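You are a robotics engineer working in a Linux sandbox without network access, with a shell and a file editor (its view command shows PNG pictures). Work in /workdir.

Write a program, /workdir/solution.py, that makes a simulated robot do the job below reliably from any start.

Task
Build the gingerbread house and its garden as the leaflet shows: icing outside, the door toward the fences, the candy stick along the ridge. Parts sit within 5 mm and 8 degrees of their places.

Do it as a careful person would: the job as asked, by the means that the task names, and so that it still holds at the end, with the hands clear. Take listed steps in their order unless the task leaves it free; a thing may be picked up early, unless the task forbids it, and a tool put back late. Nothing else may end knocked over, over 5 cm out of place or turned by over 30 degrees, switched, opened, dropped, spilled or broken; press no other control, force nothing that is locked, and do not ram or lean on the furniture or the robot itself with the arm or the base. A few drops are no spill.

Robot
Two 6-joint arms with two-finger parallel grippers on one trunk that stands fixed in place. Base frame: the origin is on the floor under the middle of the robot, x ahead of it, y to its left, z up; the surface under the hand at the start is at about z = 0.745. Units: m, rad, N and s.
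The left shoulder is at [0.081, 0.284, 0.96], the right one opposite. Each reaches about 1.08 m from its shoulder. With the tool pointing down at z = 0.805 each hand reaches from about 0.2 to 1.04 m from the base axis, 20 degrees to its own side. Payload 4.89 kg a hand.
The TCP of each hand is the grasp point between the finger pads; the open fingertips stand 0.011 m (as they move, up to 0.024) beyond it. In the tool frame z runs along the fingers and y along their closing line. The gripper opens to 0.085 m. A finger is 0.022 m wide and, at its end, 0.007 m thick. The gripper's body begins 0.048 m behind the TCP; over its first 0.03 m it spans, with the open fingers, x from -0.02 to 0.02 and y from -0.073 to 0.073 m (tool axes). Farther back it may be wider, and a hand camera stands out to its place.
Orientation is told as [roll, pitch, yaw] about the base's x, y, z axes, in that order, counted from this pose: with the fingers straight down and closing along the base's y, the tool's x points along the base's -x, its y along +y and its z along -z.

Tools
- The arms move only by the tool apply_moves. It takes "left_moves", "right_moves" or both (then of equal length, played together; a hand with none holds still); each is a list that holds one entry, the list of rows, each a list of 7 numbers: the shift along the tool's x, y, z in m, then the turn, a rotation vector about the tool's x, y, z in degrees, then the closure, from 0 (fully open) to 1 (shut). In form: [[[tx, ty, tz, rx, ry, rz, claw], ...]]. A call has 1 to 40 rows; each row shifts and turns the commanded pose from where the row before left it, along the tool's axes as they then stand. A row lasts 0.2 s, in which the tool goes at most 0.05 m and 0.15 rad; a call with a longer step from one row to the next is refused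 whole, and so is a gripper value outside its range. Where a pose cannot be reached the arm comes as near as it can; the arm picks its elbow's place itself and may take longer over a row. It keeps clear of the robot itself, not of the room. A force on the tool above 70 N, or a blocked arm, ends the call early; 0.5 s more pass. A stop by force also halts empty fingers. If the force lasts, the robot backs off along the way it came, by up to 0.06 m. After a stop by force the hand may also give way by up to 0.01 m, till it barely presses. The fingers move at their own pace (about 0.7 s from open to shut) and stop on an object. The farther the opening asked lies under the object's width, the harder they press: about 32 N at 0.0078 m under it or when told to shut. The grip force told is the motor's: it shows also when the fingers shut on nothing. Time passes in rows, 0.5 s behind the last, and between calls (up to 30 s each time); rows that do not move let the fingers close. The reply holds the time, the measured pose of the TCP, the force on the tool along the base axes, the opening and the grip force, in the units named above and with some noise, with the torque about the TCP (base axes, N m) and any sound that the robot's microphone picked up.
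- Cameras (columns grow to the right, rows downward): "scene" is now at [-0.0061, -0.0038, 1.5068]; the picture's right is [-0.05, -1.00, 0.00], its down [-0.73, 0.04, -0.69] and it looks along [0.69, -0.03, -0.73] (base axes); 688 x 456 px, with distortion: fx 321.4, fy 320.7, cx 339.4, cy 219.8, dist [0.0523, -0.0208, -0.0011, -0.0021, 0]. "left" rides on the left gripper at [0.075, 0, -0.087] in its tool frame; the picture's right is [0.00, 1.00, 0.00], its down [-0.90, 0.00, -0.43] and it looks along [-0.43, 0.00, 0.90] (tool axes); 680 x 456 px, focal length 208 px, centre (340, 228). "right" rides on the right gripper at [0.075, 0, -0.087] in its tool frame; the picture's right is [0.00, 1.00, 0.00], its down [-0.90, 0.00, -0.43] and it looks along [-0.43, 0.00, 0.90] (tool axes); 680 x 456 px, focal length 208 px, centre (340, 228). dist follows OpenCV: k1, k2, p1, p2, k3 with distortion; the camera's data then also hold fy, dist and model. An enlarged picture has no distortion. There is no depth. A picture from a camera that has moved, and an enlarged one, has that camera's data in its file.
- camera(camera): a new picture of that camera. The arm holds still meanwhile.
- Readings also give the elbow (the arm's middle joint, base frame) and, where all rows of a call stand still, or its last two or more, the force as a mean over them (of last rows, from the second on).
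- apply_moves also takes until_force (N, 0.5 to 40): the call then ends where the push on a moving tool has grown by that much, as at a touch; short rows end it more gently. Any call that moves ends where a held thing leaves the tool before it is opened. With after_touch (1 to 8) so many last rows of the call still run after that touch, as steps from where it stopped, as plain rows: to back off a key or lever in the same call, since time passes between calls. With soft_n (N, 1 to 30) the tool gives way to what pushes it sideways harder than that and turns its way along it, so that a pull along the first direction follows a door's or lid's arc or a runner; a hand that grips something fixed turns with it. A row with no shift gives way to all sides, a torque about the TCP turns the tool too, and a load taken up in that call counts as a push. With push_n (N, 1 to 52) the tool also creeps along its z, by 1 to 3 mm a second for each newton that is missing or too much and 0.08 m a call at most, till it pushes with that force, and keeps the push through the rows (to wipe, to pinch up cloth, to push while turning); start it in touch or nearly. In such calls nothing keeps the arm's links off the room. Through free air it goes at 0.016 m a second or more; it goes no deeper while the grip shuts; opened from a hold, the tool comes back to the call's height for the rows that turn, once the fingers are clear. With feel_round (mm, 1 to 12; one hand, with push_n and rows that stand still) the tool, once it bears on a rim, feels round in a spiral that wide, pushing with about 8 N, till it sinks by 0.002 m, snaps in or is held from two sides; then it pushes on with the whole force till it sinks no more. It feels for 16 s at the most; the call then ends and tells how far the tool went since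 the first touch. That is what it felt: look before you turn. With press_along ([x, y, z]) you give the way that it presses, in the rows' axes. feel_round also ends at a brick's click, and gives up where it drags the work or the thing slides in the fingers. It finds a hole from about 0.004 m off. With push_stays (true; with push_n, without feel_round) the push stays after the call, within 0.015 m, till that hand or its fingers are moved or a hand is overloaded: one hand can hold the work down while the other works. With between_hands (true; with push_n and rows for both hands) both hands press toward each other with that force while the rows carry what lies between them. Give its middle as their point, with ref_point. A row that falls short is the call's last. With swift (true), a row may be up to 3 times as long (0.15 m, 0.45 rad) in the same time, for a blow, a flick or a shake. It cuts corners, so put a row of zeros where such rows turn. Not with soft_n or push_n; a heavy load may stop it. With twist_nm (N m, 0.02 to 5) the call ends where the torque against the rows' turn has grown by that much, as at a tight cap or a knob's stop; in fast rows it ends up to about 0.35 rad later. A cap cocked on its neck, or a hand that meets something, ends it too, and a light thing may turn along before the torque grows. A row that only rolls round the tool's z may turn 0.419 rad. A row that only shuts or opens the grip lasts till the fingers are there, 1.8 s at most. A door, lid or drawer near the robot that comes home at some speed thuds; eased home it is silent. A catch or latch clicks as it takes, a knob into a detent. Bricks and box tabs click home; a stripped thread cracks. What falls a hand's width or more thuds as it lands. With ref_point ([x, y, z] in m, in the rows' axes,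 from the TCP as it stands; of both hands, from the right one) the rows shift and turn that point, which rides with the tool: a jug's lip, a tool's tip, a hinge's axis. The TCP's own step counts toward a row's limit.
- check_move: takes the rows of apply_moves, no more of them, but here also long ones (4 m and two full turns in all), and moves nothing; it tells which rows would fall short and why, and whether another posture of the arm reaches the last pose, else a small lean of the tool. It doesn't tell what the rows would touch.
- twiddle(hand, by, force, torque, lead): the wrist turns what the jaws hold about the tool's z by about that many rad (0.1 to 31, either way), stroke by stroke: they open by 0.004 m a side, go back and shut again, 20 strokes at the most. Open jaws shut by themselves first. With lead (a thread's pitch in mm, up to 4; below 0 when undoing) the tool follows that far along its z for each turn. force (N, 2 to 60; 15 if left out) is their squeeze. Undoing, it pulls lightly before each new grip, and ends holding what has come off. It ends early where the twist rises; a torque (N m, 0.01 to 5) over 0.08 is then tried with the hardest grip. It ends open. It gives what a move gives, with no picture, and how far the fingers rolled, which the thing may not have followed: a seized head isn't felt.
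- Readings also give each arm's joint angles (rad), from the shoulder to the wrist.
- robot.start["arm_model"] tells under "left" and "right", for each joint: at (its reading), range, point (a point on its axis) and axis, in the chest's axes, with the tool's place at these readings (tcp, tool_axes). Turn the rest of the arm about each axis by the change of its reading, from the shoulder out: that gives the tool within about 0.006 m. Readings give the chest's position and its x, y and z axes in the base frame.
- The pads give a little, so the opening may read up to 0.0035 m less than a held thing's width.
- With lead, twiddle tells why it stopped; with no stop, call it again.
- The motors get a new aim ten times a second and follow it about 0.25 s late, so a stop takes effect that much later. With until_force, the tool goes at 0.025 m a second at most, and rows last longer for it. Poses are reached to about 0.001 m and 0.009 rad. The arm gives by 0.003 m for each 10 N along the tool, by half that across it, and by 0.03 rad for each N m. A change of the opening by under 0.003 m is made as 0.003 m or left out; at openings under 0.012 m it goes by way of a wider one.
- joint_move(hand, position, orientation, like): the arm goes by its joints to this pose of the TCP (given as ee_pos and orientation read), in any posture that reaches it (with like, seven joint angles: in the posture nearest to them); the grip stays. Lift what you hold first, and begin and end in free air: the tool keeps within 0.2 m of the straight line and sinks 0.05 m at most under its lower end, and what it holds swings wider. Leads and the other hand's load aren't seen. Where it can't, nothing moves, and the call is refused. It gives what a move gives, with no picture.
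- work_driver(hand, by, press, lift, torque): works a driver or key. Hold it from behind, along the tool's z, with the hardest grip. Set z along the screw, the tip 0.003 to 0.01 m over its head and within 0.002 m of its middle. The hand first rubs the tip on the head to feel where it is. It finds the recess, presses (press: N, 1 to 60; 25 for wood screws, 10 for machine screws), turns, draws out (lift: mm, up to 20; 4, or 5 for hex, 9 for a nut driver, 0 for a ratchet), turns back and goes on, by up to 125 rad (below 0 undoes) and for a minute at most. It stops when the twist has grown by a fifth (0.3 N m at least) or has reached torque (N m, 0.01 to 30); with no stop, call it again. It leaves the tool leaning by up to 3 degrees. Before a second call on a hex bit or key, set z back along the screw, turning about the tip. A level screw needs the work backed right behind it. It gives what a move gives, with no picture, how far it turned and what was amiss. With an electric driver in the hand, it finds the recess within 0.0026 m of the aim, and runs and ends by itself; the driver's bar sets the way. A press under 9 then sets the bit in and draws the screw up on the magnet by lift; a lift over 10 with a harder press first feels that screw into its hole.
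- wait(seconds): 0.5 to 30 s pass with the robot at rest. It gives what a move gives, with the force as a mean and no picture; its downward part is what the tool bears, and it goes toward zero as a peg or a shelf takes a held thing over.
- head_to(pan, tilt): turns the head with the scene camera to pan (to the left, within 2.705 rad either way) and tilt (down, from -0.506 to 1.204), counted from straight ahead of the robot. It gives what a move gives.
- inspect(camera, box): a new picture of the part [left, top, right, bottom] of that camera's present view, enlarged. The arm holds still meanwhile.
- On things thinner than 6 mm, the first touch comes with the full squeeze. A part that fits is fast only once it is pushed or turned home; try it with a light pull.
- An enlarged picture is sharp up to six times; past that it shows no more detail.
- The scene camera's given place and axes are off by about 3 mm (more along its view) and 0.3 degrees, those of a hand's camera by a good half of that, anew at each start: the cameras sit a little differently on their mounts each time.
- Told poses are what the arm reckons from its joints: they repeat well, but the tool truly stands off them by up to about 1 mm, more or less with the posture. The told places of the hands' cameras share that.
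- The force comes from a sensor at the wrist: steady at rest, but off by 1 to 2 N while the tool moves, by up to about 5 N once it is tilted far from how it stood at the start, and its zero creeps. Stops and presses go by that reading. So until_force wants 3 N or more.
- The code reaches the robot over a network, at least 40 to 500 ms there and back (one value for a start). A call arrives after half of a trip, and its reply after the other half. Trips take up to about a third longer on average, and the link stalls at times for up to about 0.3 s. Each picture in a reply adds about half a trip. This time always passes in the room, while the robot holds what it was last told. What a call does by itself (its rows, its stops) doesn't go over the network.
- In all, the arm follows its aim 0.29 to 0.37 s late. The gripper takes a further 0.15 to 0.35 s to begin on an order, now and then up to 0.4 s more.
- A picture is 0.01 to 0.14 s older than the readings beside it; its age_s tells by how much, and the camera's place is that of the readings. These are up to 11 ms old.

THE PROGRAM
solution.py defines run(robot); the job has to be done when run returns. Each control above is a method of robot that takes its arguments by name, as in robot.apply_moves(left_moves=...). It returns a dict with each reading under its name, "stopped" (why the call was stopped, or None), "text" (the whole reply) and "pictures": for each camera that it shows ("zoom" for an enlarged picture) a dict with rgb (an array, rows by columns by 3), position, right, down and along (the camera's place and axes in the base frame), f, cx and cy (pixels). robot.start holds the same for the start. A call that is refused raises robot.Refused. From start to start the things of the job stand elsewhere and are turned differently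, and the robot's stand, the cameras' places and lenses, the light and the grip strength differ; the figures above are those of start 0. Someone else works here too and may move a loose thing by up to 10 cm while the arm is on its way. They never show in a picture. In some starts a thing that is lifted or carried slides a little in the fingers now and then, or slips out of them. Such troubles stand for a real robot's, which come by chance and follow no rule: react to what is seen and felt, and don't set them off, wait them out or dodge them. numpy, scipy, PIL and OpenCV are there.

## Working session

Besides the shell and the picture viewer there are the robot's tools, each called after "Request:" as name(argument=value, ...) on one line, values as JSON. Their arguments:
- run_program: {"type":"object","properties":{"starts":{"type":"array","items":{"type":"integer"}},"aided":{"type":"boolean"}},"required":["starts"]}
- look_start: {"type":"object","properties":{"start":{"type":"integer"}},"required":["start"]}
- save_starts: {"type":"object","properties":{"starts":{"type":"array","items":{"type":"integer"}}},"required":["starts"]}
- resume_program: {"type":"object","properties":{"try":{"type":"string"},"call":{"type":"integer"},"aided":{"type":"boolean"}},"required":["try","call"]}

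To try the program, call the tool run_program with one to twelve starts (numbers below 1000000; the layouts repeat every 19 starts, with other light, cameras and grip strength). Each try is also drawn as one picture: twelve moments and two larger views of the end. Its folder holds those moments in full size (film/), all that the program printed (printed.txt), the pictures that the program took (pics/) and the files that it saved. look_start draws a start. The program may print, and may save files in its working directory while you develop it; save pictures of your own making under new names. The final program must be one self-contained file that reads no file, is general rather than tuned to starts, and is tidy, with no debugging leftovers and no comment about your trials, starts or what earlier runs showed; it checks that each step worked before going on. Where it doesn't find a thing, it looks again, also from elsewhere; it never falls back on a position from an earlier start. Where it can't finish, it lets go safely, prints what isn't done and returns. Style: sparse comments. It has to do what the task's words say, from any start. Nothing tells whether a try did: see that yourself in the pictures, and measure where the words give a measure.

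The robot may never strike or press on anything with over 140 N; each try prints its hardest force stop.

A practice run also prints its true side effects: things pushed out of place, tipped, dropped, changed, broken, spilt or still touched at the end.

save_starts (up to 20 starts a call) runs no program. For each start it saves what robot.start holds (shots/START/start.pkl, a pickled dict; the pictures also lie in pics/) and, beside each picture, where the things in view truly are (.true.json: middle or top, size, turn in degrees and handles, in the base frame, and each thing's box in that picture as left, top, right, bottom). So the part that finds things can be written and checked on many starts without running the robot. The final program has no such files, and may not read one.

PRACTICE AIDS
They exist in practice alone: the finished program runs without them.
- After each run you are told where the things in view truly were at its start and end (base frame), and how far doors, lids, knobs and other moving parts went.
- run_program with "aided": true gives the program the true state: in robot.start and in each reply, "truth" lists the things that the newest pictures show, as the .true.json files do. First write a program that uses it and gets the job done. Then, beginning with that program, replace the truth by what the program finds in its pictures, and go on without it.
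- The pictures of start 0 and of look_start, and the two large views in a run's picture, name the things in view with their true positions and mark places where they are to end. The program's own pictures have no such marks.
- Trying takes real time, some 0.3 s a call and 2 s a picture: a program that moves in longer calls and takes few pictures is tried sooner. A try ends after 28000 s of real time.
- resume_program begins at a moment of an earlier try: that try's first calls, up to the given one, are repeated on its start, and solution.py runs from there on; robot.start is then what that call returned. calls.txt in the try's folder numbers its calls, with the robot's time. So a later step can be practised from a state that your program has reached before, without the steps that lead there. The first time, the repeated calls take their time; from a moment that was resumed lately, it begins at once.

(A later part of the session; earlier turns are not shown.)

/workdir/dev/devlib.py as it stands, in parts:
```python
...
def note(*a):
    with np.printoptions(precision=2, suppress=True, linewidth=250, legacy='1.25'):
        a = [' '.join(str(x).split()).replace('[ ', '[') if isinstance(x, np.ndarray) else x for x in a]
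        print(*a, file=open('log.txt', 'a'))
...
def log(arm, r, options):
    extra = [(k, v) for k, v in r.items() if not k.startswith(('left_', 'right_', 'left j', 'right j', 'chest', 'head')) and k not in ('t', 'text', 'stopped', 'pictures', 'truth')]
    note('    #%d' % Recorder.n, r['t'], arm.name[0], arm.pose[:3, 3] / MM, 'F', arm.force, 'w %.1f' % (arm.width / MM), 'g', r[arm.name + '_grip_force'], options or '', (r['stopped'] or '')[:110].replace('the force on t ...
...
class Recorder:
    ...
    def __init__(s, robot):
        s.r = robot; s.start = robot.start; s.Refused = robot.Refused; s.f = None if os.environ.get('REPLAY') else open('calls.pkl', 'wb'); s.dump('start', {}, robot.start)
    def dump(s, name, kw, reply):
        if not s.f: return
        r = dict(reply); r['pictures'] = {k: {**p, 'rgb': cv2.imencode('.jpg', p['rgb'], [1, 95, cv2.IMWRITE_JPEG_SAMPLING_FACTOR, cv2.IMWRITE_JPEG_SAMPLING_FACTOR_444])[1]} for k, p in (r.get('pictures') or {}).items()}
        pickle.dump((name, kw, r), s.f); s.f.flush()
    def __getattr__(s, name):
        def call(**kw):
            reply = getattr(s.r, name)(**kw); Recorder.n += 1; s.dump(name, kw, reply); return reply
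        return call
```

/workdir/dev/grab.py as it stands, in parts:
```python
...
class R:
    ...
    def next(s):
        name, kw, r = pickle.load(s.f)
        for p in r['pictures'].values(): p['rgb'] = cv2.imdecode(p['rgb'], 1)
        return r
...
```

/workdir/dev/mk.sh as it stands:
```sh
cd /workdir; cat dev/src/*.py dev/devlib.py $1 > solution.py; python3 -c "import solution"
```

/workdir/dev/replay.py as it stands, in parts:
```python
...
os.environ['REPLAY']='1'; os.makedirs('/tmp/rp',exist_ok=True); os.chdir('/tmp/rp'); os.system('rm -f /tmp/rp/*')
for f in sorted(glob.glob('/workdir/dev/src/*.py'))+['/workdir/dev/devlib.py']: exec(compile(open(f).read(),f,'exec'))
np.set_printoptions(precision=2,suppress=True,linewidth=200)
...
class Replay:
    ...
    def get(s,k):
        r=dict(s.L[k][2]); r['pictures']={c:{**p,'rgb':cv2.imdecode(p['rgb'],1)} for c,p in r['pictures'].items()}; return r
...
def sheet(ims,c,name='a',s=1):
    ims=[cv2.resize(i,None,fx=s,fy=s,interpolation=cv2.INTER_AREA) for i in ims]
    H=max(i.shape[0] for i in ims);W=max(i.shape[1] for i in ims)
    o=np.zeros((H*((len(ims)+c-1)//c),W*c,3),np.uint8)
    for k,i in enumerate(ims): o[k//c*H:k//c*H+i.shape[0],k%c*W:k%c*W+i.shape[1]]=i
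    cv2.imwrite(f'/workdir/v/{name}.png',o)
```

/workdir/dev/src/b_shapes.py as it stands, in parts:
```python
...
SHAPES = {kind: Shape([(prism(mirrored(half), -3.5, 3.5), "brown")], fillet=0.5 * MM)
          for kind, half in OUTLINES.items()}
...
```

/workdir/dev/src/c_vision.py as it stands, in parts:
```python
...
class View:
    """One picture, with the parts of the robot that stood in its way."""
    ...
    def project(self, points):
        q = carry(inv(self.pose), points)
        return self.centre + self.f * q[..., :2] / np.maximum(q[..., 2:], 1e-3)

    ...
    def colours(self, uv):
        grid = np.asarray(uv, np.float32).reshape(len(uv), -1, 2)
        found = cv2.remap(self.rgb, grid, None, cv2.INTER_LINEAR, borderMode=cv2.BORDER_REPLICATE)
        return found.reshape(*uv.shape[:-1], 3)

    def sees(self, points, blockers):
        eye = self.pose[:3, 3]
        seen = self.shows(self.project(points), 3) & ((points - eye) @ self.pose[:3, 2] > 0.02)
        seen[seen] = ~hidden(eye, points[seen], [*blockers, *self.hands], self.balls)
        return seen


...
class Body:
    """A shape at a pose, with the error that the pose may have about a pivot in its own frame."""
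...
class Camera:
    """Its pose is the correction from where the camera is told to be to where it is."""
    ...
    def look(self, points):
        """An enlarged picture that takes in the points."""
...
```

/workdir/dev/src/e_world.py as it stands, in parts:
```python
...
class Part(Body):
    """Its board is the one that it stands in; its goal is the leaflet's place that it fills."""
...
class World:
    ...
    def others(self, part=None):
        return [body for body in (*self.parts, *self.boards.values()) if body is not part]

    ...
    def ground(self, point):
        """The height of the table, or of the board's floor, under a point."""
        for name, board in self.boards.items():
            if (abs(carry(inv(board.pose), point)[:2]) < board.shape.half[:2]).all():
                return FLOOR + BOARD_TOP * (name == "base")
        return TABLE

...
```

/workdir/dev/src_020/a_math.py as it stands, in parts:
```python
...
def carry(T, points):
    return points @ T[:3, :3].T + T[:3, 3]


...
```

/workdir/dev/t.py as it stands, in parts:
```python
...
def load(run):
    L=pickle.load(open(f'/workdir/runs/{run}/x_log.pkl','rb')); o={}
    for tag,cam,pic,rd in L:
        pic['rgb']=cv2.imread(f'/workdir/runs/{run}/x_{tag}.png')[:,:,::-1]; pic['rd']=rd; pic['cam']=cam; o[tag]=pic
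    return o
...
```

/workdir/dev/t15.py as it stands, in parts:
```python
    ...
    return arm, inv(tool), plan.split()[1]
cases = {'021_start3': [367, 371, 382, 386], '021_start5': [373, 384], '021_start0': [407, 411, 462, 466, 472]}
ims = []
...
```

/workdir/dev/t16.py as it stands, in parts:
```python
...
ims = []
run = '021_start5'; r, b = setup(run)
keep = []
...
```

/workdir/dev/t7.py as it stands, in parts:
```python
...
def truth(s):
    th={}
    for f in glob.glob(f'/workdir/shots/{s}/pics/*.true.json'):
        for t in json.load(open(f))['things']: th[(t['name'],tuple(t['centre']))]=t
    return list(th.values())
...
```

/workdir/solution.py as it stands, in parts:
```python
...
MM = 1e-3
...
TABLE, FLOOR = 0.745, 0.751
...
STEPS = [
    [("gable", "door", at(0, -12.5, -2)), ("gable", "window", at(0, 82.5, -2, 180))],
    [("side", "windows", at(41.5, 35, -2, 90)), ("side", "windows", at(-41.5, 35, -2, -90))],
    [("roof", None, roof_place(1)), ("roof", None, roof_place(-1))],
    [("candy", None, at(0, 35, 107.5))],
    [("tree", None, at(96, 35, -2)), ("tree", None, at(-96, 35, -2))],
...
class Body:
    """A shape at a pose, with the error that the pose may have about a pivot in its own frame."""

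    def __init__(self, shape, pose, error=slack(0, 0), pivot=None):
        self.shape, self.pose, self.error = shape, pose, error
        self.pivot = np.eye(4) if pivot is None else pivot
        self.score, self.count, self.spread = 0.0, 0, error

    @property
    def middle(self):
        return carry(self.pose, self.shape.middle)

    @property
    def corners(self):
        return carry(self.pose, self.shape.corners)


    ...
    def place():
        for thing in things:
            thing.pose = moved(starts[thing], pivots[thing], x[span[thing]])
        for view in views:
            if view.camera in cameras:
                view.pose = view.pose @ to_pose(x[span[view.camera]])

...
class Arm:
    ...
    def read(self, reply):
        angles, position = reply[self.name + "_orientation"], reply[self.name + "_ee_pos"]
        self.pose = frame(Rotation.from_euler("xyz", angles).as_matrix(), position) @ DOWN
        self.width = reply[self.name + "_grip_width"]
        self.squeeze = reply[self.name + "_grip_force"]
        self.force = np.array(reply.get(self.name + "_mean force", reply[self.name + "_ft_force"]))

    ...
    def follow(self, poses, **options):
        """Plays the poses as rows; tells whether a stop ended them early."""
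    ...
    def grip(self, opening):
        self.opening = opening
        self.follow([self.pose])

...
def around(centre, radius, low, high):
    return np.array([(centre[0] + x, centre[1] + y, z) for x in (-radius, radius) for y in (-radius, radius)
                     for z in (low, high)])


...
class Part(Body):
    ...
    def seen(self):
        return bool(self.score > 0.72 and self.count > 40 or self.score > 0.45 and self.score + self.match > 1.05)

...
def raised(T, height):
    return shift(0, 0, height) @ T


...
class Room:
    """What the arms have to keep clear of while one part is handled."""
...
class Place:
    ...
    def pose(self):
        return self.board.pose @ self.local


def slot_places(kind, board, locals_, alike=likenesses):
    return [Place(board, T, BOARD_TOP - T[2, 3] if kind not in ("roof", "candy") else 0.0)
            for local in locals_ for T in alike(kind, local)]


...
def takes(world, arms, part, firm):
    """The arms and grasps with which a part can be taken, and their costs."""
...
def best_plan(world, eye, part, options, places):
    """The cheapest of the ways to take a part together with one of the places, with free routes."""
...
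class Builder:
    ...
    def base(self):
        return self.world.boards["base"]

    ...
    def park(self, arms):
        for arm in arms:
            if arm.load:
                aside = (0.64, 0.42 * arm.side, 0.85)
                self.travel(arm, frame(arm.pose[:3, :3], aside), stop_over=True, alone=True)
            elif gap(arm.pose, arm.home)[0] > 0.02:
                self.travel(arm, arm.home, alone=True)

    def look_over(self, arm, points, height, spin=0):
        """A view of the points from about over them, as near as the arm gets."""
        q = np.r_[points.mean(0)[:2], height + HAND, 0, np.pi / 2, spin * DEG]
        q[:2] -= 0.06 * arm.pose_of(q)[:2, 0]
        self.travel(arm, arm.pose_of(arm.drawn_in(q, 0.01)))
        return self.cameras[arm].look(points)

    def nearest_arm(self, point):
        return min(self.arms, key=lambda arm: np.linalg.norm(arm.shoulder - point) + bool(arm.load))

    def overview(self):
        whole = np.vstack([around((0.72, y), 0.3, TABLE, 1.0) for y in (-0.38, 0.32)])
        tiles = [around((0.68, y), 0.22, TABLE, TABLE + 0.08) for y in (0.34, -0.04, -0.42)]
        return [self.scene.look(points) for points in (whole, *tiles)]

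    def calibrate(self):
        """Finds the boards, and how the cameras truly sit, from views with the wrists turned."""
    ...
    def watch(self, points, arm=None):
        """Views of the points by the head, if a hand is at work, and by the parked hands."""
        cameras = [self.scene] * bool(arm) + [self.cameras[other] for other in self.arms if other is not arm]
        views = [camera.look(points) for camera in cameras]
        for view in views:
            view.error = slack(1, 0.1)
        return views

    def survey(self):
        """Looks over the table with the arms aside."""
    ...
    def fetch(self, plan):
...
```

View /workdir/v/a.png

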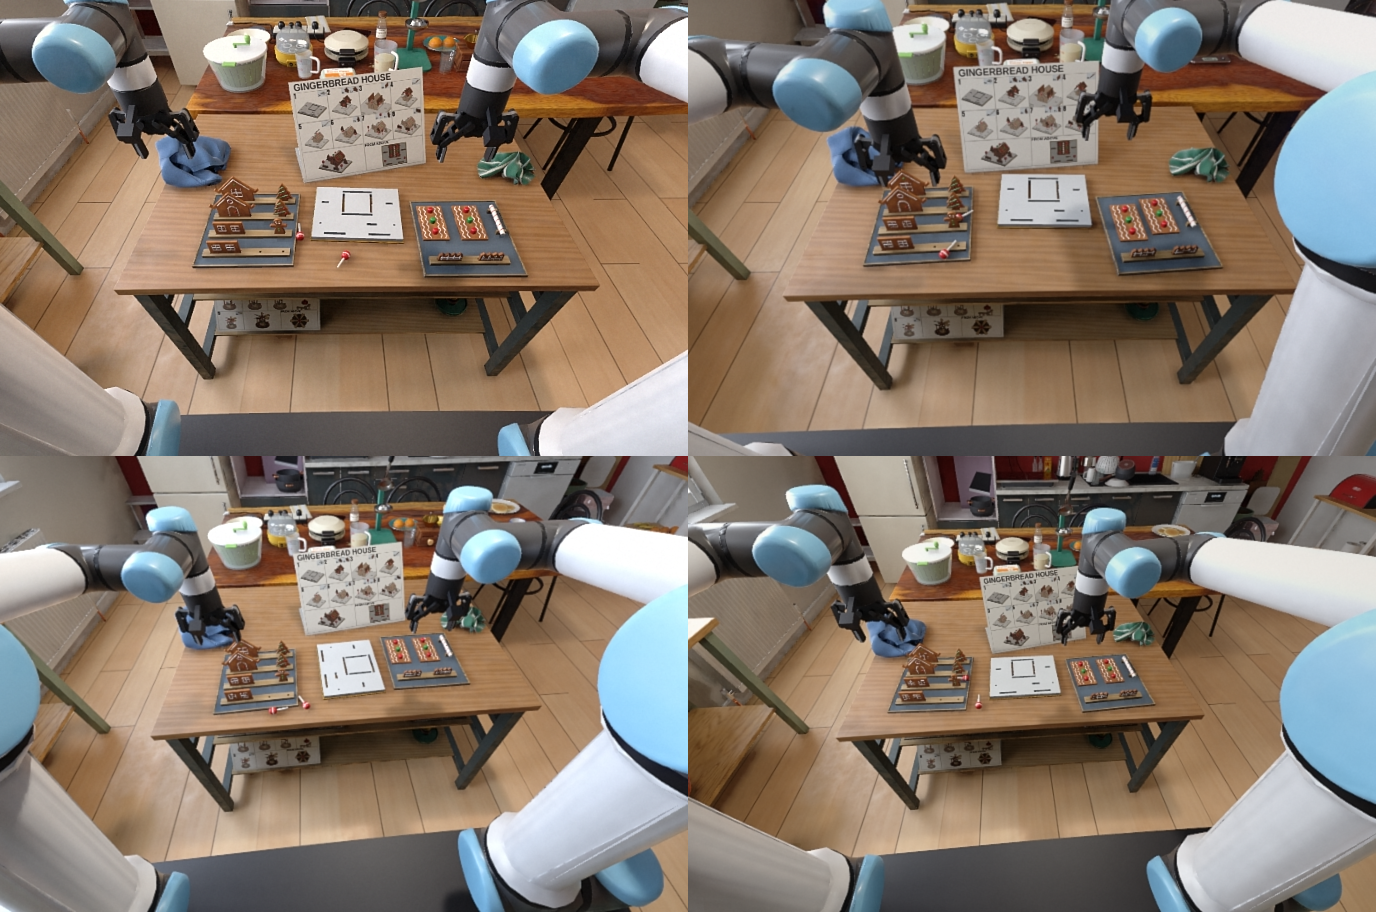

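```bash
cd /workdir; cat >> dev/devlib.py <<'EOF'
def pack(v):
    d = {k: x for k, x in vars(v).items() if k not in ('rgb', 'camera', 'hands')}
    d['jpg'] = cv2.imencode('.png', (v.rgb * 0.75).clip(0, 255).round().astype(np.uint8))[1]
    d['hands'] = [(h.shape.key, h.pose) for h in v.hands]; d['name'] = v.camera.name
    return d
def dump_world(w):
    return dict(boards={n: b.pose for n, b in w.boards.items()}, leaflet=w.leaflet.pose,
                parts=[(p.kind, p.pose, next((n for n, b in w.boards.items() if b is p.board), None), p.mark) for p in w.parts])
_gs = gripper_shape
def gripper_shape(*key):
    s = _gs(*key); s.key = key; return s
EOF
cat > dev/drop.py <<'EOF'
def run(robot):
    robot = Recorder(robot)
    b = Builder(robot); b.calibrate(); b.survey(); w = b.world
    seed = int(abs(robot.start['left_ee_pos'][0]) * 1e4); rng = np.random.default_rng(seed)
    eye = b.scene.whole.pose[:3, 3]
    def sides():
        return b.watch(np.vstack([b.base.corners, around(b.base.middle, 0.05, TABLE, TABLE + 0.12)]))
    pickle.dump(dict(world=dump_world(w), views=[pack(v) for v in b.overview()[1:] + sides()]), open('drop_first.pkl', 'wb'))
    order = list(rng.permutation(['gable', 'gable', 'side', 'side', 'tree', 'man', 'fence', 'roof', 'tree', 'candy']))
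    for n, kind in enumerate(order):
        try:
            parts = [p for p in w.parts if p.kind == kind and not p.goal]
            if not parts: continue
            part = parts[rng.integers(len(parts))]
            goals = [g for step in STEPS for g in step if g[0] == kind]
            places = slot_places(kind, b.base, [goals[rng.integers(len(goals))][2]])
            plan = best_plan(w, eye, part, takes(w, b.arms, part, True), places)
            if not plan: continue
            b.fetch(plan); arm = plan.arm
            route = Room(w, part).route(arm, arm.pose, raised(plan.place.pose @ inv(arm.hold), plan.place.hover + 0.02), 0.007, arm.hold, part)
            k = rng.integers(1, len(route) - 3)
            arm.follow(route[:k]); arm.opening = plan.grasp.approach
            try: arm.follow(route[k:k + 3])
            except Trouble: pass
            last = arm.pose @ arm.hold
            arm.load = arm.hold = None; w.parts.remove(part)
            before = {(t['name'], tuple(t['centre'])) for t in robot.truth}
            b.park(b.arms)
            views = b.overview(); truth = robot.truths(4)
            views = views[1:] + sides()
            word = {'candy': 'candy', 'side': 'side'}.get(kind, kind)
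            cand = [t for t in truth if word in t['name'] and 'board' not in t['name']]
            known = [p.middle for p in w.parts if p.kind == kind] + b.__dict__.setdefault('lost', [])
            cand = [t for t in cand if all(np.linalg.norm(np.array(t['centre']) - m) > 0.012 for m in known)]
            note('DROP', n, kind, 'row', k, len(route), 'from', last[:3, 3] / MM, [(t['centre'], t['yaw'], t['tilt']) for t in cand])
            if cand:
                c = np.array(cand[0]['centre']); b.lost.append(c)
                area = around(c, 0.075, TABLE, TABLE + 0.03); a = b.nearest_arm(c)
                for d, spin in (((0, 0, 0), 0), ((0, -0.04, 0), -100), ((0, 0.04, 0), 100)):
                    b.look_over(a, area + d, 0.89, spin) if 0 else None
                    views.append(b.look_over(a, area, 0.89, spin))
            pickle.dump(dict(kind=kind, last=last, world=dump_world(w), views=[pack(v) for v in views], truth=truth, it=cand), open(f'drop_{n}.pkl', 'wb'))
        except Trouble as t:
            note('TROUBLE', t)
            for arm in b.arms:
                if arm.load:
                    w.parts.remove(arm.load); arm.load = arm.hold = None; arm.grip(0.024)
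EOF
python3 - <<'EOF'
s=open('/workdir/dev/devlib.py').read()
s=s.replace("s.dump('start', {}, robot.start)","s.dump('start', {}, robot.start); s.seen = [robot.start.get('truth') or []]; Recorder.it = s")
s=s.replace("s.dump(name, kw, reply); return reply","s.dump(name, kw, reply)\n            if reply.get('pictures') and reply.get('truth') is not None: s.seen = s.seen[-9:] + [reply['truth']]\n            return reply")
s=s.replace("    def __getattr__(s, name):","    @property\n    def truth(s): return s.seen[-1]\n    def truths(s, n):\n        return list({(t['name'], tuple(t['centre'])): t for L in s.seen[-n:] for t in (L['things'] if isinstance(L, dict) else L)}.values())\n    def __getattr__(s, name):")
open('/workdir/dev/devlib.py','w').write(s)
EOF
sed -i "/before = {(t\['name'\]/d" dev/drop.py
grep -l truth runs/*/solution.py | head -3; python3 - <<'EOF'
import pickle,glob
for r in sorted(glob.glob('/workdir/runs/*/calls.pkl'))[:30]:
    f=open(r,'rb'); a=pickle.load(f)
    if 'truth' in a[2]: print(r,type(a[2]['truth']),str(a[2]['truth'])[:300]); break
EOF
sh dev/mk.sh dev/drop.py
```

```text
runs/006_start0/solution.py
runs/007_start0/solution.py
runs/008_start0/solution.py
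```

Request:
run_program(starts=[12,15], aided=true)

```text
start 12: the program ran to its end; ended at 607 s after 336 calls; force stops 0; side effects: gb ridge on the floor; picture: runs/023_start12/film.png
truly, at the start (base frame, m): slotted house base middle [0.725, -0.107, 0.753], turned -177.0 degrees; door gable middle [0.734, 0.257, 0.802], turned -88.0 degrees; window gable middle [0.799, 0.259, 0.802], turned -88.0 degrees; gingerbread side middle [0.669, 0.255, 0.778], turned -88.0 degrees; gingerbread side middle [0.604, 0.252, 0.778], turned -88.0 degrees; gingerbread tree middle [0.804, 0.124, 0.79], turned -88.0 degrees; gingerbread tree middle [0.739, 0.122, 0.79], turned -88.0 degrees; red lollipop middle [0.557, 0.132, 0.756], turned -173.0 degrees; red lollipop middle [0.58, 0.054, 0.756], turned -59.0 degrees; gingerbread man middle [0.674, 0.12, 0.784], turned -88.0 degrees; gingerbread fence middle [0.654, -0.317, 0.769], turned -90.0 degrees; gingerbread fence middle [0.654, -0.422, 0.769], turned -90.0 degrees; gingerbread roof middle [0.789, -0.299, 0.761], turned -90.0 degrees; gingerbread roof middle [0.789, -0.404, 0.761], turned -90.0 degrees; candy stick middle [0.789, -0.48, 0.765], turned -90.0 degrees; gable board middle [0.701, 0.206, 0.753], turned -88.0 degrees
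truly, at the end (base frame, m): slotted house base middle [0.725, -0.107, 0.753], turned -177.0 degrees; door gable middle [0.716, -0.191, 0.807], turned 3.0 degrees; window gable middle [0.741, -0.138, 0.786], turned 3.0 degrees; gingerbread side middle [0.811, 0.041, 0.748], turned 21.0 degrees; gingerbread side middle [0.876, -0.01, 0.758], turned 168.0 degrees; gingerbread tree middle [0.764, 0.071, 0.757], turned -34.0 degrees; gingerbread tree middle [0.779, 0.141, 0.764], turned -43.0 degrees; red lollipop middle [0.557, 0.132, 0.756], turned -173.0 degrees; red lollipop middle [0.58, 0.054, 0.756], turned -59.0 degrees; gingerbread man middle [0.643, 0.038, 0.748], turned -27.0 degrees; gingerbread fence middle [0.654, -0.317, 0.769], turned -90.0 degrees; gingerbread fence middle [0.736, -0.083, 0.779], turned 93.0 degrees; gingerbread roof middle [0.79, -0.299, 0.761], turned -90.0 degrees; gingerbread roof middle [0.789, -0.404, 0.761], turned -90.0 degrees; gable board middle [0.701, 0.206, 0.753], turned -88.0 degrees; gingerbread leaflet middle [1.043, -0.153, 0.878], turned -82.0 degrees

start 15: the program ran to its end; ended at 531 s after 305 calls; force stops 0; side effects: none; picture: runs/023_start15/film.png
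truly, at the start (base frame, m): slotted house base middle [0.701, -0.057, 0.753], turned 3.0 degrees; door gable middle [0.704, 0.312, 0.802], turned -89.0 degrees; window gable middle [0.769, 0.314, 0.802], turned -89.0 degrees; gingerbread side middle [0.639, 0.311, 0.778], turned -89.0 degrees; gingerbread side middle [0.574, 0.309, 0.778], turned -89.0 degrees; gingerbread tree middle [0.772, 0.179, 0.79], turned -89.0 degrees; gingerbread tree middle [0.707, 0.177, 0.79], turned -89.0 degrees; red lollipop middle [0.493, 0.123, 0.756], turned -6.0 degrees; red lollipop middle [0.553, 0.161, 0.762], turned -7.0 degrees; gingerbread man middle [0.642, 0.176, 0.784], turned -89.0 degrees; gingerbread fence middle [0.585, -0.277, 0.769], turned -98.0 degrees; gingerbread fence middle [0.571, -0.381, 0.769], turned -98.0 degrees; gingerbread roof middle [0.721, -0.277, 0.761], turned -98.0 degrees; gingerbread roof middle [0.708, -0.381, 0.761], turned -98.0 degrees; candy stick middle [0.697, -0.457, 0.765], turned -98.0 degrees; gable board middle [0.67, 0.261, 0.753], turned -89.0 degrees
truly, at the end (base frame, m): slotted house base middle [0.701, -0.057, 0.753], turned 3.0 degrees; door gable middle [0.772, 0.124, 0.76], turned -177.0 degrees; window gable middle [0.714, 0.09, 0.759], turned -34.0 degrees; gingerbread side middle [0.647, 0.282, 0.787], turned -87.0 degrees; gingerbread side middle [0.62, 0.186, 0.762], turned -84.0 degrees; gingerbread tree middle [0.727, 0.205, 0.764], turned -122.0 degrees; gingerbread tree middle [0.691, 0.093, 0.748], turned 79.0 degrees; red lollipop middle [0.493, 0.123, 0.756], turned -6.0 degrees; red lollipop middle [0.553, 0.161, 0.762], turned -6.0 degrees; gingerbread man middle [0.727, 0.026, 0.764], turned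 -32.0 degrees; gingerbread fence middle [0.585, -0.277, 0.769], turned -98.0 degrees; gingerbread fence middle [0.572, -0.381, 0.769], turned -98.0 degrees; gingerbread roof middle [0.722, -0.278, 0.761], turned -98.0 degrees; gingerbread roof middle [0.684, -0.333, 0.766], turned -99.0 degrees; candy stick middle [0.698, -0.419, 0.757], turned 90.0 degrees; gable board middle [0.671, 0.261, 0.753], turned -89.0 degrees
```

```bash
cd /workdir; grep -hE "^(DROP|TROUBLE)" runs/023_start12/log.txt runs/023_start15/log.txt; cat > dev/dropview.py <<'EOF'
exec(open('/workdir/dev/replay.py').read())
def unpack(d):
    v = View.__new__(View); vars(v).update(d); v.rgb = cv2.imdecode(d['jpg'], 1).astype(np.float32) / 0.75
    v.hands = [Body(gripper_shape(*k), T) for k, T in d['hands']]; v.camera = None; return v
def world_of(d):
    w = World(); w.boards = {n: Body(SHAPES[n], T) for n, T in d['boards'].items()}; w.leaflet = Body(SHAPES['leaflet'], d['leaflet'])
    for k, T, b, m in d['parts']:
        p = Part(k, T, w.boards.get(b)); p.mark = m; w.parts.append(p)
    return w
def load(run, n):
    d = pickle.load(open(f'/workdir/runs/{run}/drop_{n}.pkl', 'rb')); d['views'] = [unpack(v) for v in d['views']]; d['world'] = world_of(d['world']); return d
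def u8(v): return v.rgb[:, :, ::-1].clip(0, 255).astype(np.uint8).copy()
EOF
cat > dev/t20.py <<'EOF'
exec(open('/workdir/dev/dropview.py').read())
ims=[]
for run in sys.argv[1:]:
  for f in sorted(glob.glob(f'/workdir/runs/{run}/drop_?.pkl')):
    d=load(run,f[-5])
    if len(d['views'])>5:
        im=u8(d['views'][5]); cv2.putText(im,f"{run[-2:]}/{f[-5]} {d['kind']} {d['it'][0]['tilt']}",(5,30),0,1,(0,255,255),2); ims.append(im)
sheet(ims,4,s=0.72)
EOF
python3 dev/t20.py 023_start12 023_start15
```

```text
DROP 0 fence row 33 53 from [744.95 -133.11 878.18] [([0.739, -0.152, 0.78], 95.0, 0)]
DROP 1 gable row 22 28 from [728.22 -189.66 824.16] [([0.716, -0.191, 0.807], 3.0, 10)]
DROP 2 roof row 3 29 from [788.92 -299.19 878.15] [([0.79, -0.299, 0.761], -90.0, 0)]
DROP 3 side row 23 41 from [733.35 -29.68 878.51] [([0.811, 0.041, 0.748], 21.0, 90)]
DROP 4 man row 9 26 from [675.9 59.85 878.24] [([0.643, 0.038, 0.748], -27.0, 90)]
DROP 5 tree row 2 24 from [803.29 123.33 859.37] [([0.764, 0.071, 0.757], -34.0, 103)]
DROP 6 candy row 5 19 from [776.88 -423.29 885.8 ] [([1.04, -2.055, 0.006], 102.0, 162), ([1.052, -2.11, 0.006], -78.0, 33), ([1.061, -2.154, 0.006], -78.0, 40), ([1.071, -2.201, 0.006], 102.0, 128)]
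DROP 7 gable row 22 29 from [728.64 -189.55 842.64] [([0.741, -0.138, 0.786], 3.0, 64)]
DROP 8 side row 20 40 from [695.15 29.24 878.34] [([0.876, -0.01, 0.758], 168.0, 93)]
DROP 9 tree row 6 28 from [751.52 78.03 878.68] [([0.779, 0.141, 0.764], -43.0, 90)]
DROP 0 tree row 6 30 from [776.74 145.69 877.87] [([0.727, 0.205, 0.764], -126.0, 90)]
DROP 1 man row 14 28 from [719.31 -25.93 878.04] [([0.727, 0.026, 0.764], -32.0, 90)]
DROP 2 fence row 2 30 from [571.2 -382.16 859.64] [([0.572, -0.381, 0.769], -98.0, 0)]
DROP 3 side row 8 24 from [610.1 169.91 877.27] [([0.62, 0.186, 0.762], -84.0, 75)]
DROP 4 roof row 9 28 from [699.13 -291.62 896.71] [([0.684, -0.333, 0.766], -99.0, 7)]
DROP 5 side row 6 24 from [645.58 226.87 877.65] [([0.647, 0.282, 0.787], -87.0, 16)]
DROP 6 gable row 10 24 from [701.31 144.36 878.41] [([0.769, 0.131, 0.761], -179.0, 104)]
DROP 7 candy row 6 25 from [699.66 -384.59 885.24] [([0.698, -0.419, 0.757], 90.0, 120)]
DROP 8 gable row 12 30 from [736.5 123.04 878.68] [([0.714, 0.09, 0.759], -34.0, 101)]
TROUBLE a tree is not where it was
```

View /workdir/v/a.png

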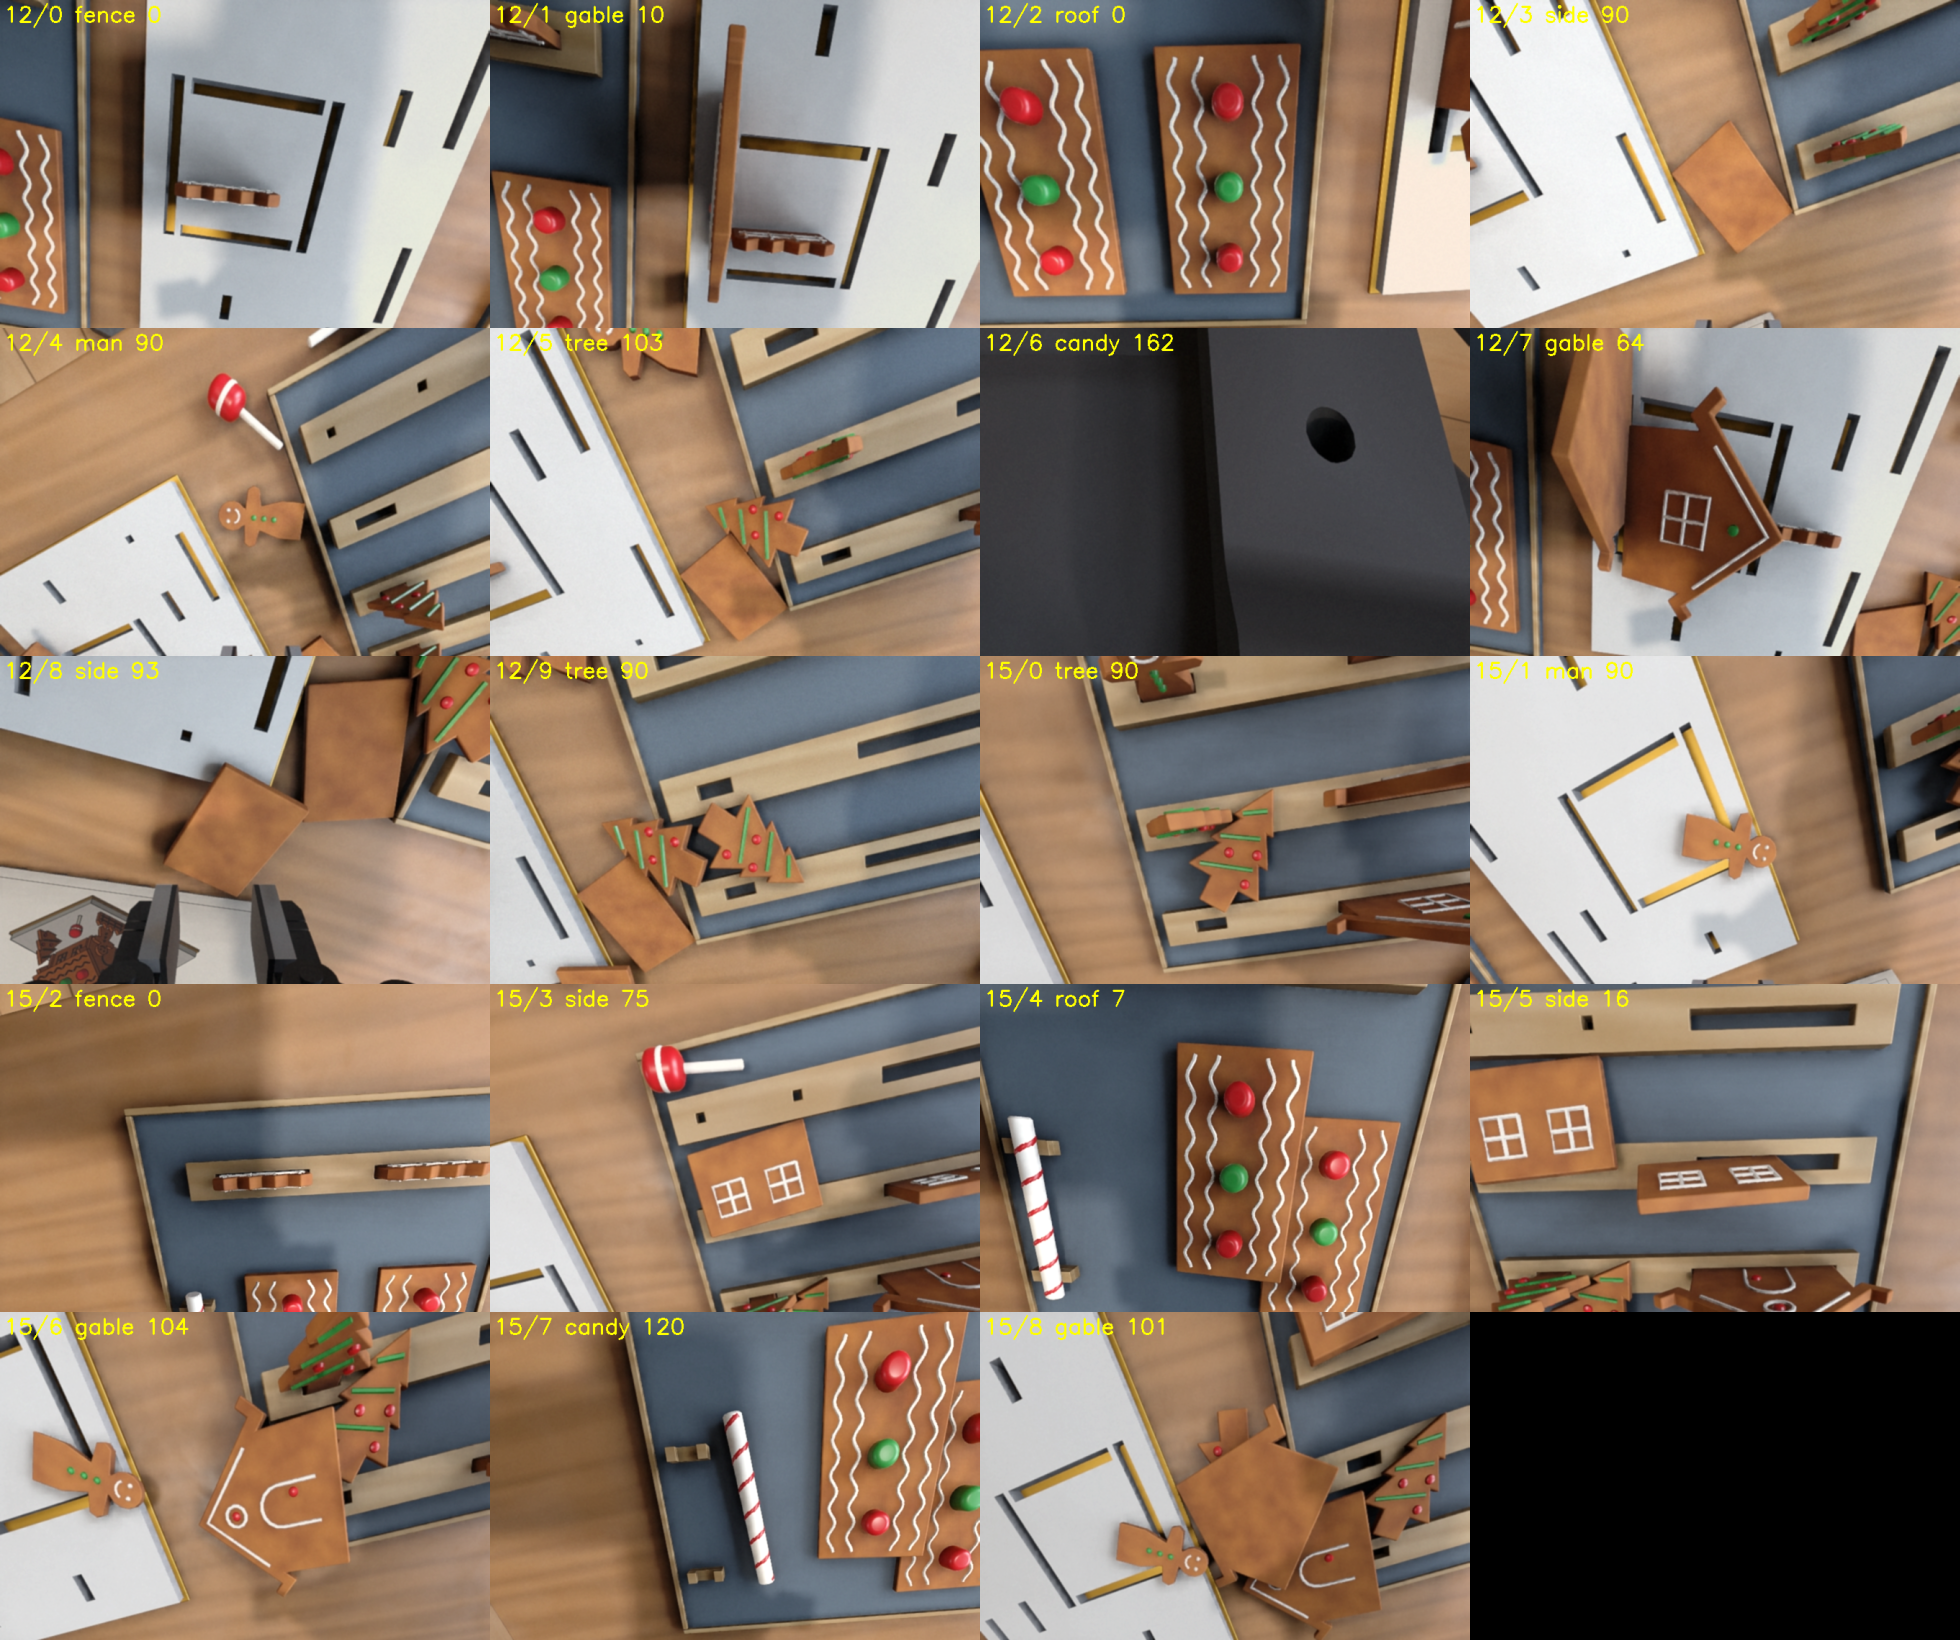

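```bash
cd /workdir; cat > dev/t21.py <<'EOF'
exec(open('/workdir/dev/dropview.py').read())
ims=[]
for run,n,ks in (('023_start12',8,(1,5,3)),('023_start15',8,(0,6,4))):
    d=load(run,n)
    for k in ks:
        v=d['views'][k]; r,g,b=np.moveaxis(np.log(v.rgb+4),-1,0)
        ims+= [u8(v), cv2.applyColorMap(((r-b-0.3)/1.0*255).clip(0,255).astype(np.uint8),cv2.COLORMAP_TURBO), cv2.applyColorMap(((r-g-0.1)/0.6*255).clip(0,255).astype(np.uint8),cv2.COLORMAP_TURBO)]
sheet(ims,3,s=0.7)
EOF
python3 dev/t21.py
```

```text
(no output)
```

View /workdir/v/a.png

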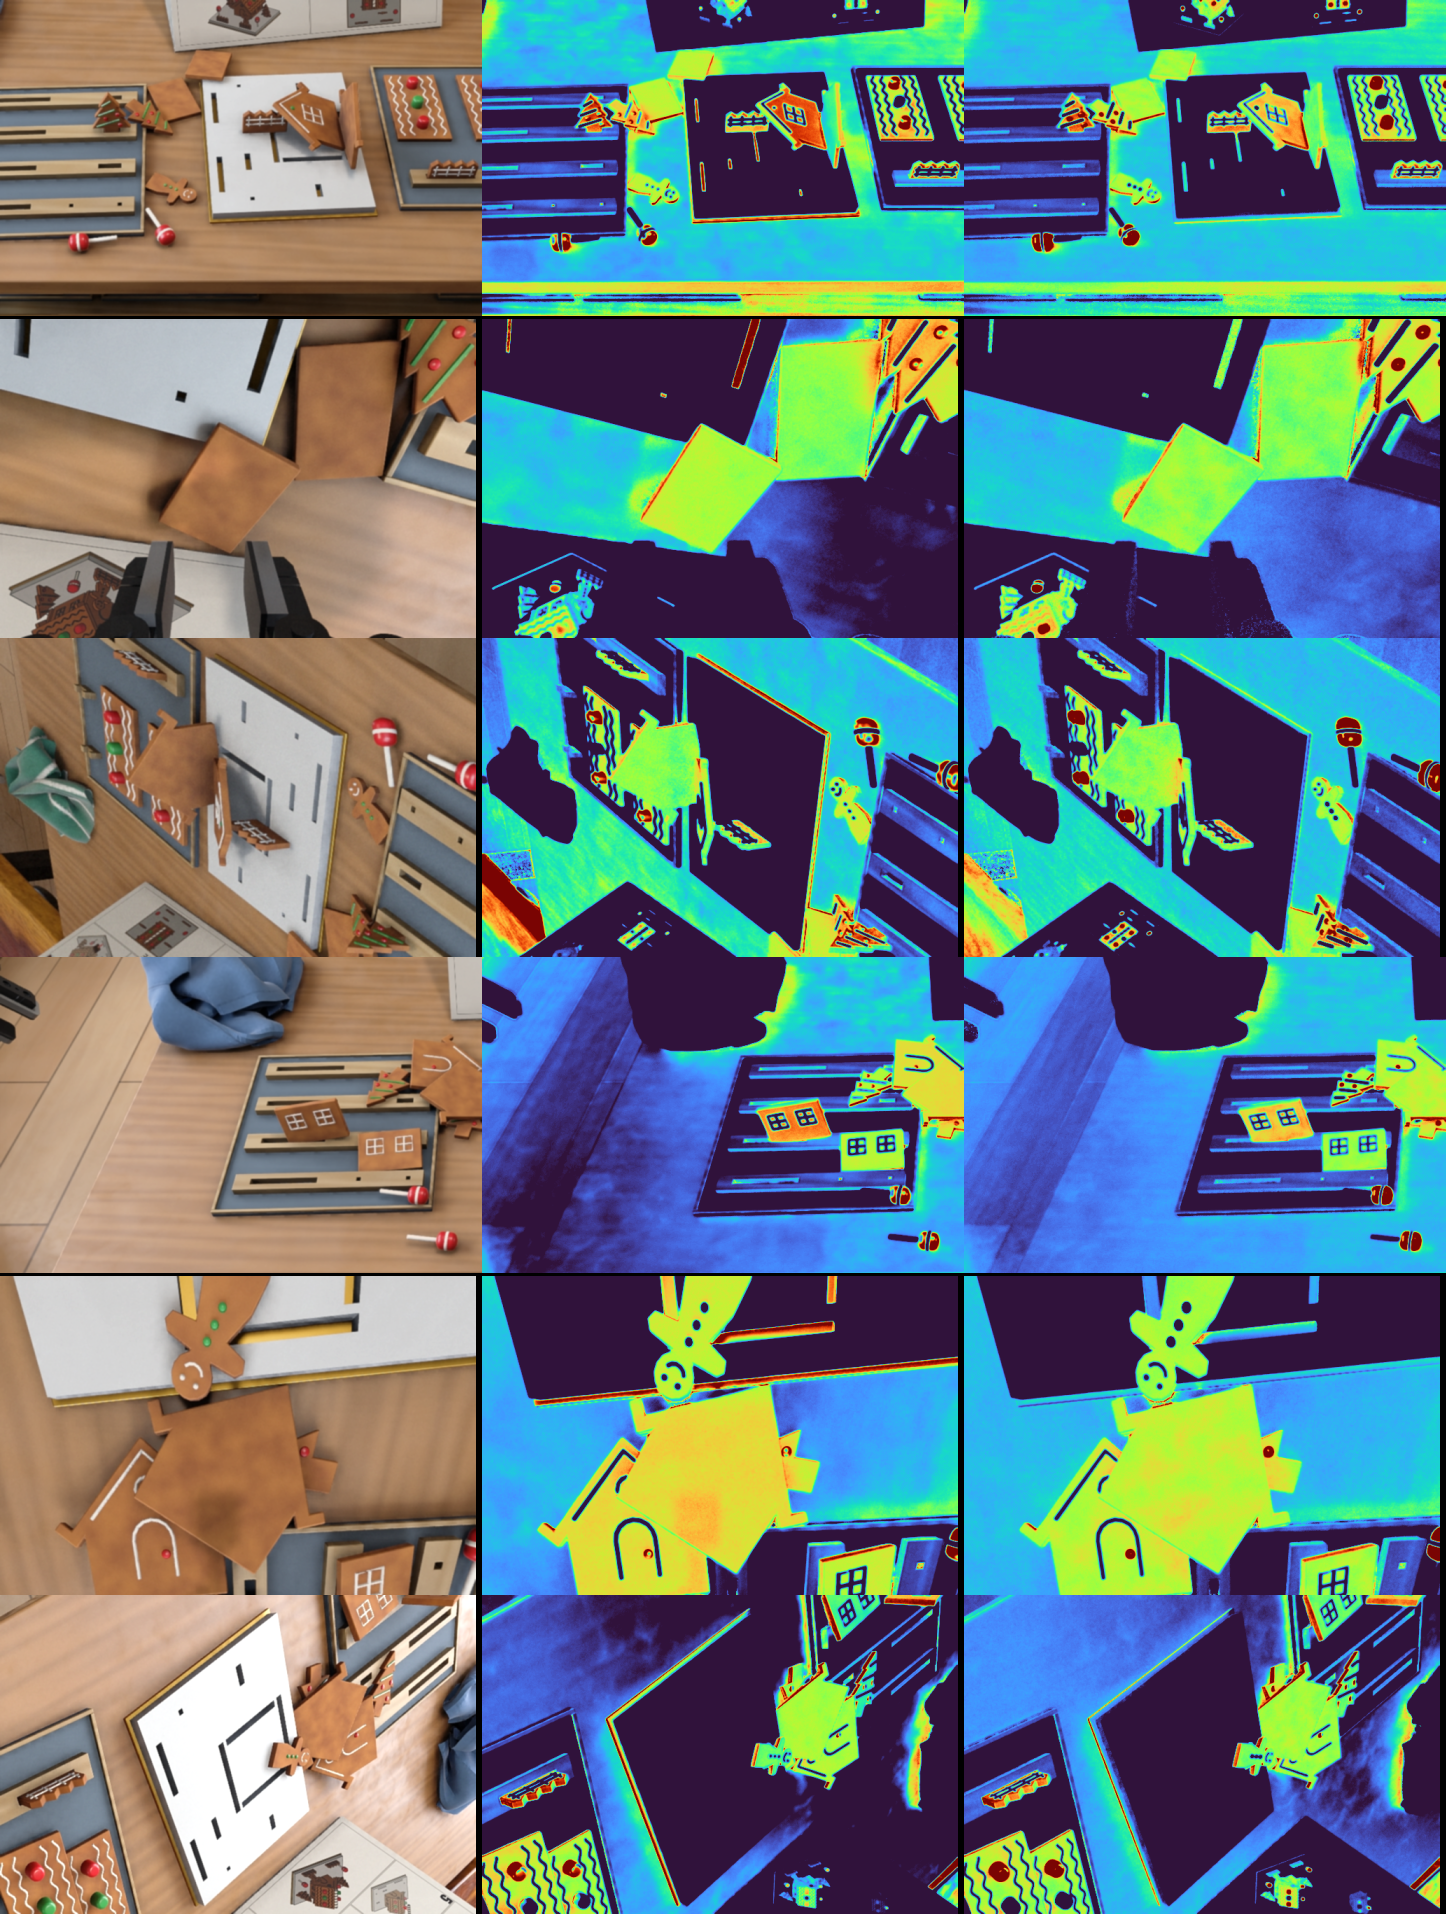

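```bash
cd /workdir; cat > dev/t22.py <<'EOF'
exec(open('/workdir/dev/dropview.py').read())
for run in ['021_start0','021_start3','021_start4','021_start5','022_start1','022_start6','022_start7','022_start8','022_start9','022_start10']:
    r = Replay(run); b = Builder(r)
    keep=[]; look=Camera.look
    def spy(s,p):
        v=look(s,p); keep.append(v); return v
    Camera.look=spy
    try: b.calibrate(); b.survey()
    except Exception as e: print(run,'X',repr(e))
    Camera.look=look; w=b.world
    pts=np.array([(x,y,TABLE) for x in np.arange(0.47,0.95,0.01) for y in np.arange(-0.55,0.5,0.01)])
    pts=pts[[w.ground(p)==TABLE for p in pts]]
    out=[]
    for cam in ('scene','left','right'):
        G=[];Tb=[]
        for v in keep[4:]:
            if v.camera.name!=cam: continue
            for p in w.parts:
                if p.kind=='roof':
                    q=carry(p.pose,np.array([(x,y,7) for x in (-33,0,33) for y in (-60,-22,-20,20,22,60)])*MM)
                    G+=list(v.colours(v.project(q))[v.sees(q,w.parts)])
            Tb+=list(v.colours(v.project(pts))[v.sees(pts,w.others())])
        f=lambda c:(lambda L:np.c_[L[:,0]-L[:,1],L[:,1]-L[:,2]])(np.log(np.array(c).reshape(-1,3)+4))
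        G,Tb=f(G),f(Tb); Tb=Tb[(Tb[:,0]>0.1)]
        out.append(f"{cam[0]} G {np.percentile(G[:,0],[30,60]) if len(G) else 0} {np.median(G[:,1]):.2f} T {np.percentile(Tb[:,0],[50,90])} {np.percentile(Tb[:,1],80):.2f}")
    print(run[4:],' | '.join(out),flush=True)
EOF
python3 dev/t22.py 2>&1 | grep -v Warn
```

```text
start0 s G [0.34 0.42] 0.45 T [0.28 0.37] 0.42 | l G [0.37 0.4 ] 0.42 T [0.27 0.3 ] 0.36 | r G [0.4  0.41] 0.47 T [0.25 0.31] 0.37
start3 s G [0.37 0.42] 0.45 T [0.28 0.36] 0.40 | l G [0.39 0.4 ] 0.42 T [0.27 0.3 ] 0.36 | r G [0.4  0.41] 0.44 T [0.26 0.31] 0.35
start4 s G [0.38 0.42] 0.45 T [0.28 0.33] 0.39 | l G [0.38 0.41] 0.42 T [0.27 0.3 ] 0.35 | r G [0.4  0.42] 0.46 T [0.25 0.32] 0.34
start5 s G [0.38 0.41] 0.44 T [0.28 0.32] 0.38 | l G [0.37 0.39] 0.42 T [0.25 0.29] 0.34 | r G [0.39 0.41] 0.45 T [0.24 0.32] 0.33
start1 s G [0.39 0.42] 0.46 T [0.28 0.33] 0.41 | l G [0.39 0.41] 0.44 T [0.28 0.32] 0.38 | r G [0.39 0.41] 0.46 T [0.26 0.32] 0.38
start6 s G [0.39 0.42] 0.46 T [0.28 0.32] 0.41 | l G [0.39 0.4 ] 0.43 T [0.27 0.31] 0.37 | r G [0.41 0.42] 0.47 T [0.27 0.32] 0.38
start7 s G [0.33 0.42] 0.44 T [0.28 0.36] 0.42 | l G [0.4  0.41] 0.44 T [0.27 0.31] 0.36 | r G [0.4  0.43] 0.46 T [0.26 0.32] 0.37
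start8 s G [0.35 0.41] 0.44 T [0.27 0.31] 0.38 | l G [0.38 0.4 ] 0.42 T [0.27 0.3 ] 0.35 | r G [0.39 0.41] 0.45 T [0.25 0.32] 0.35
start9 s G [0.29 0.41] 0.43 T [0.28 0.35] 0.39 | l G [0.38 0.39] 0.42 T [0.26 0.29] 0.35 | r G [0.39 0.41] 0.44 T [0.26 0.31] 0.36
start10 s G [0.37 0.42] 0.45 T [0.28 0.33] 0.39 | l G [0.39 0.41] 0.44 T [0.27 0.31] 0.37 | r G [0.4  0.42] 0.48 T [0.25 0.32] 0.37
```

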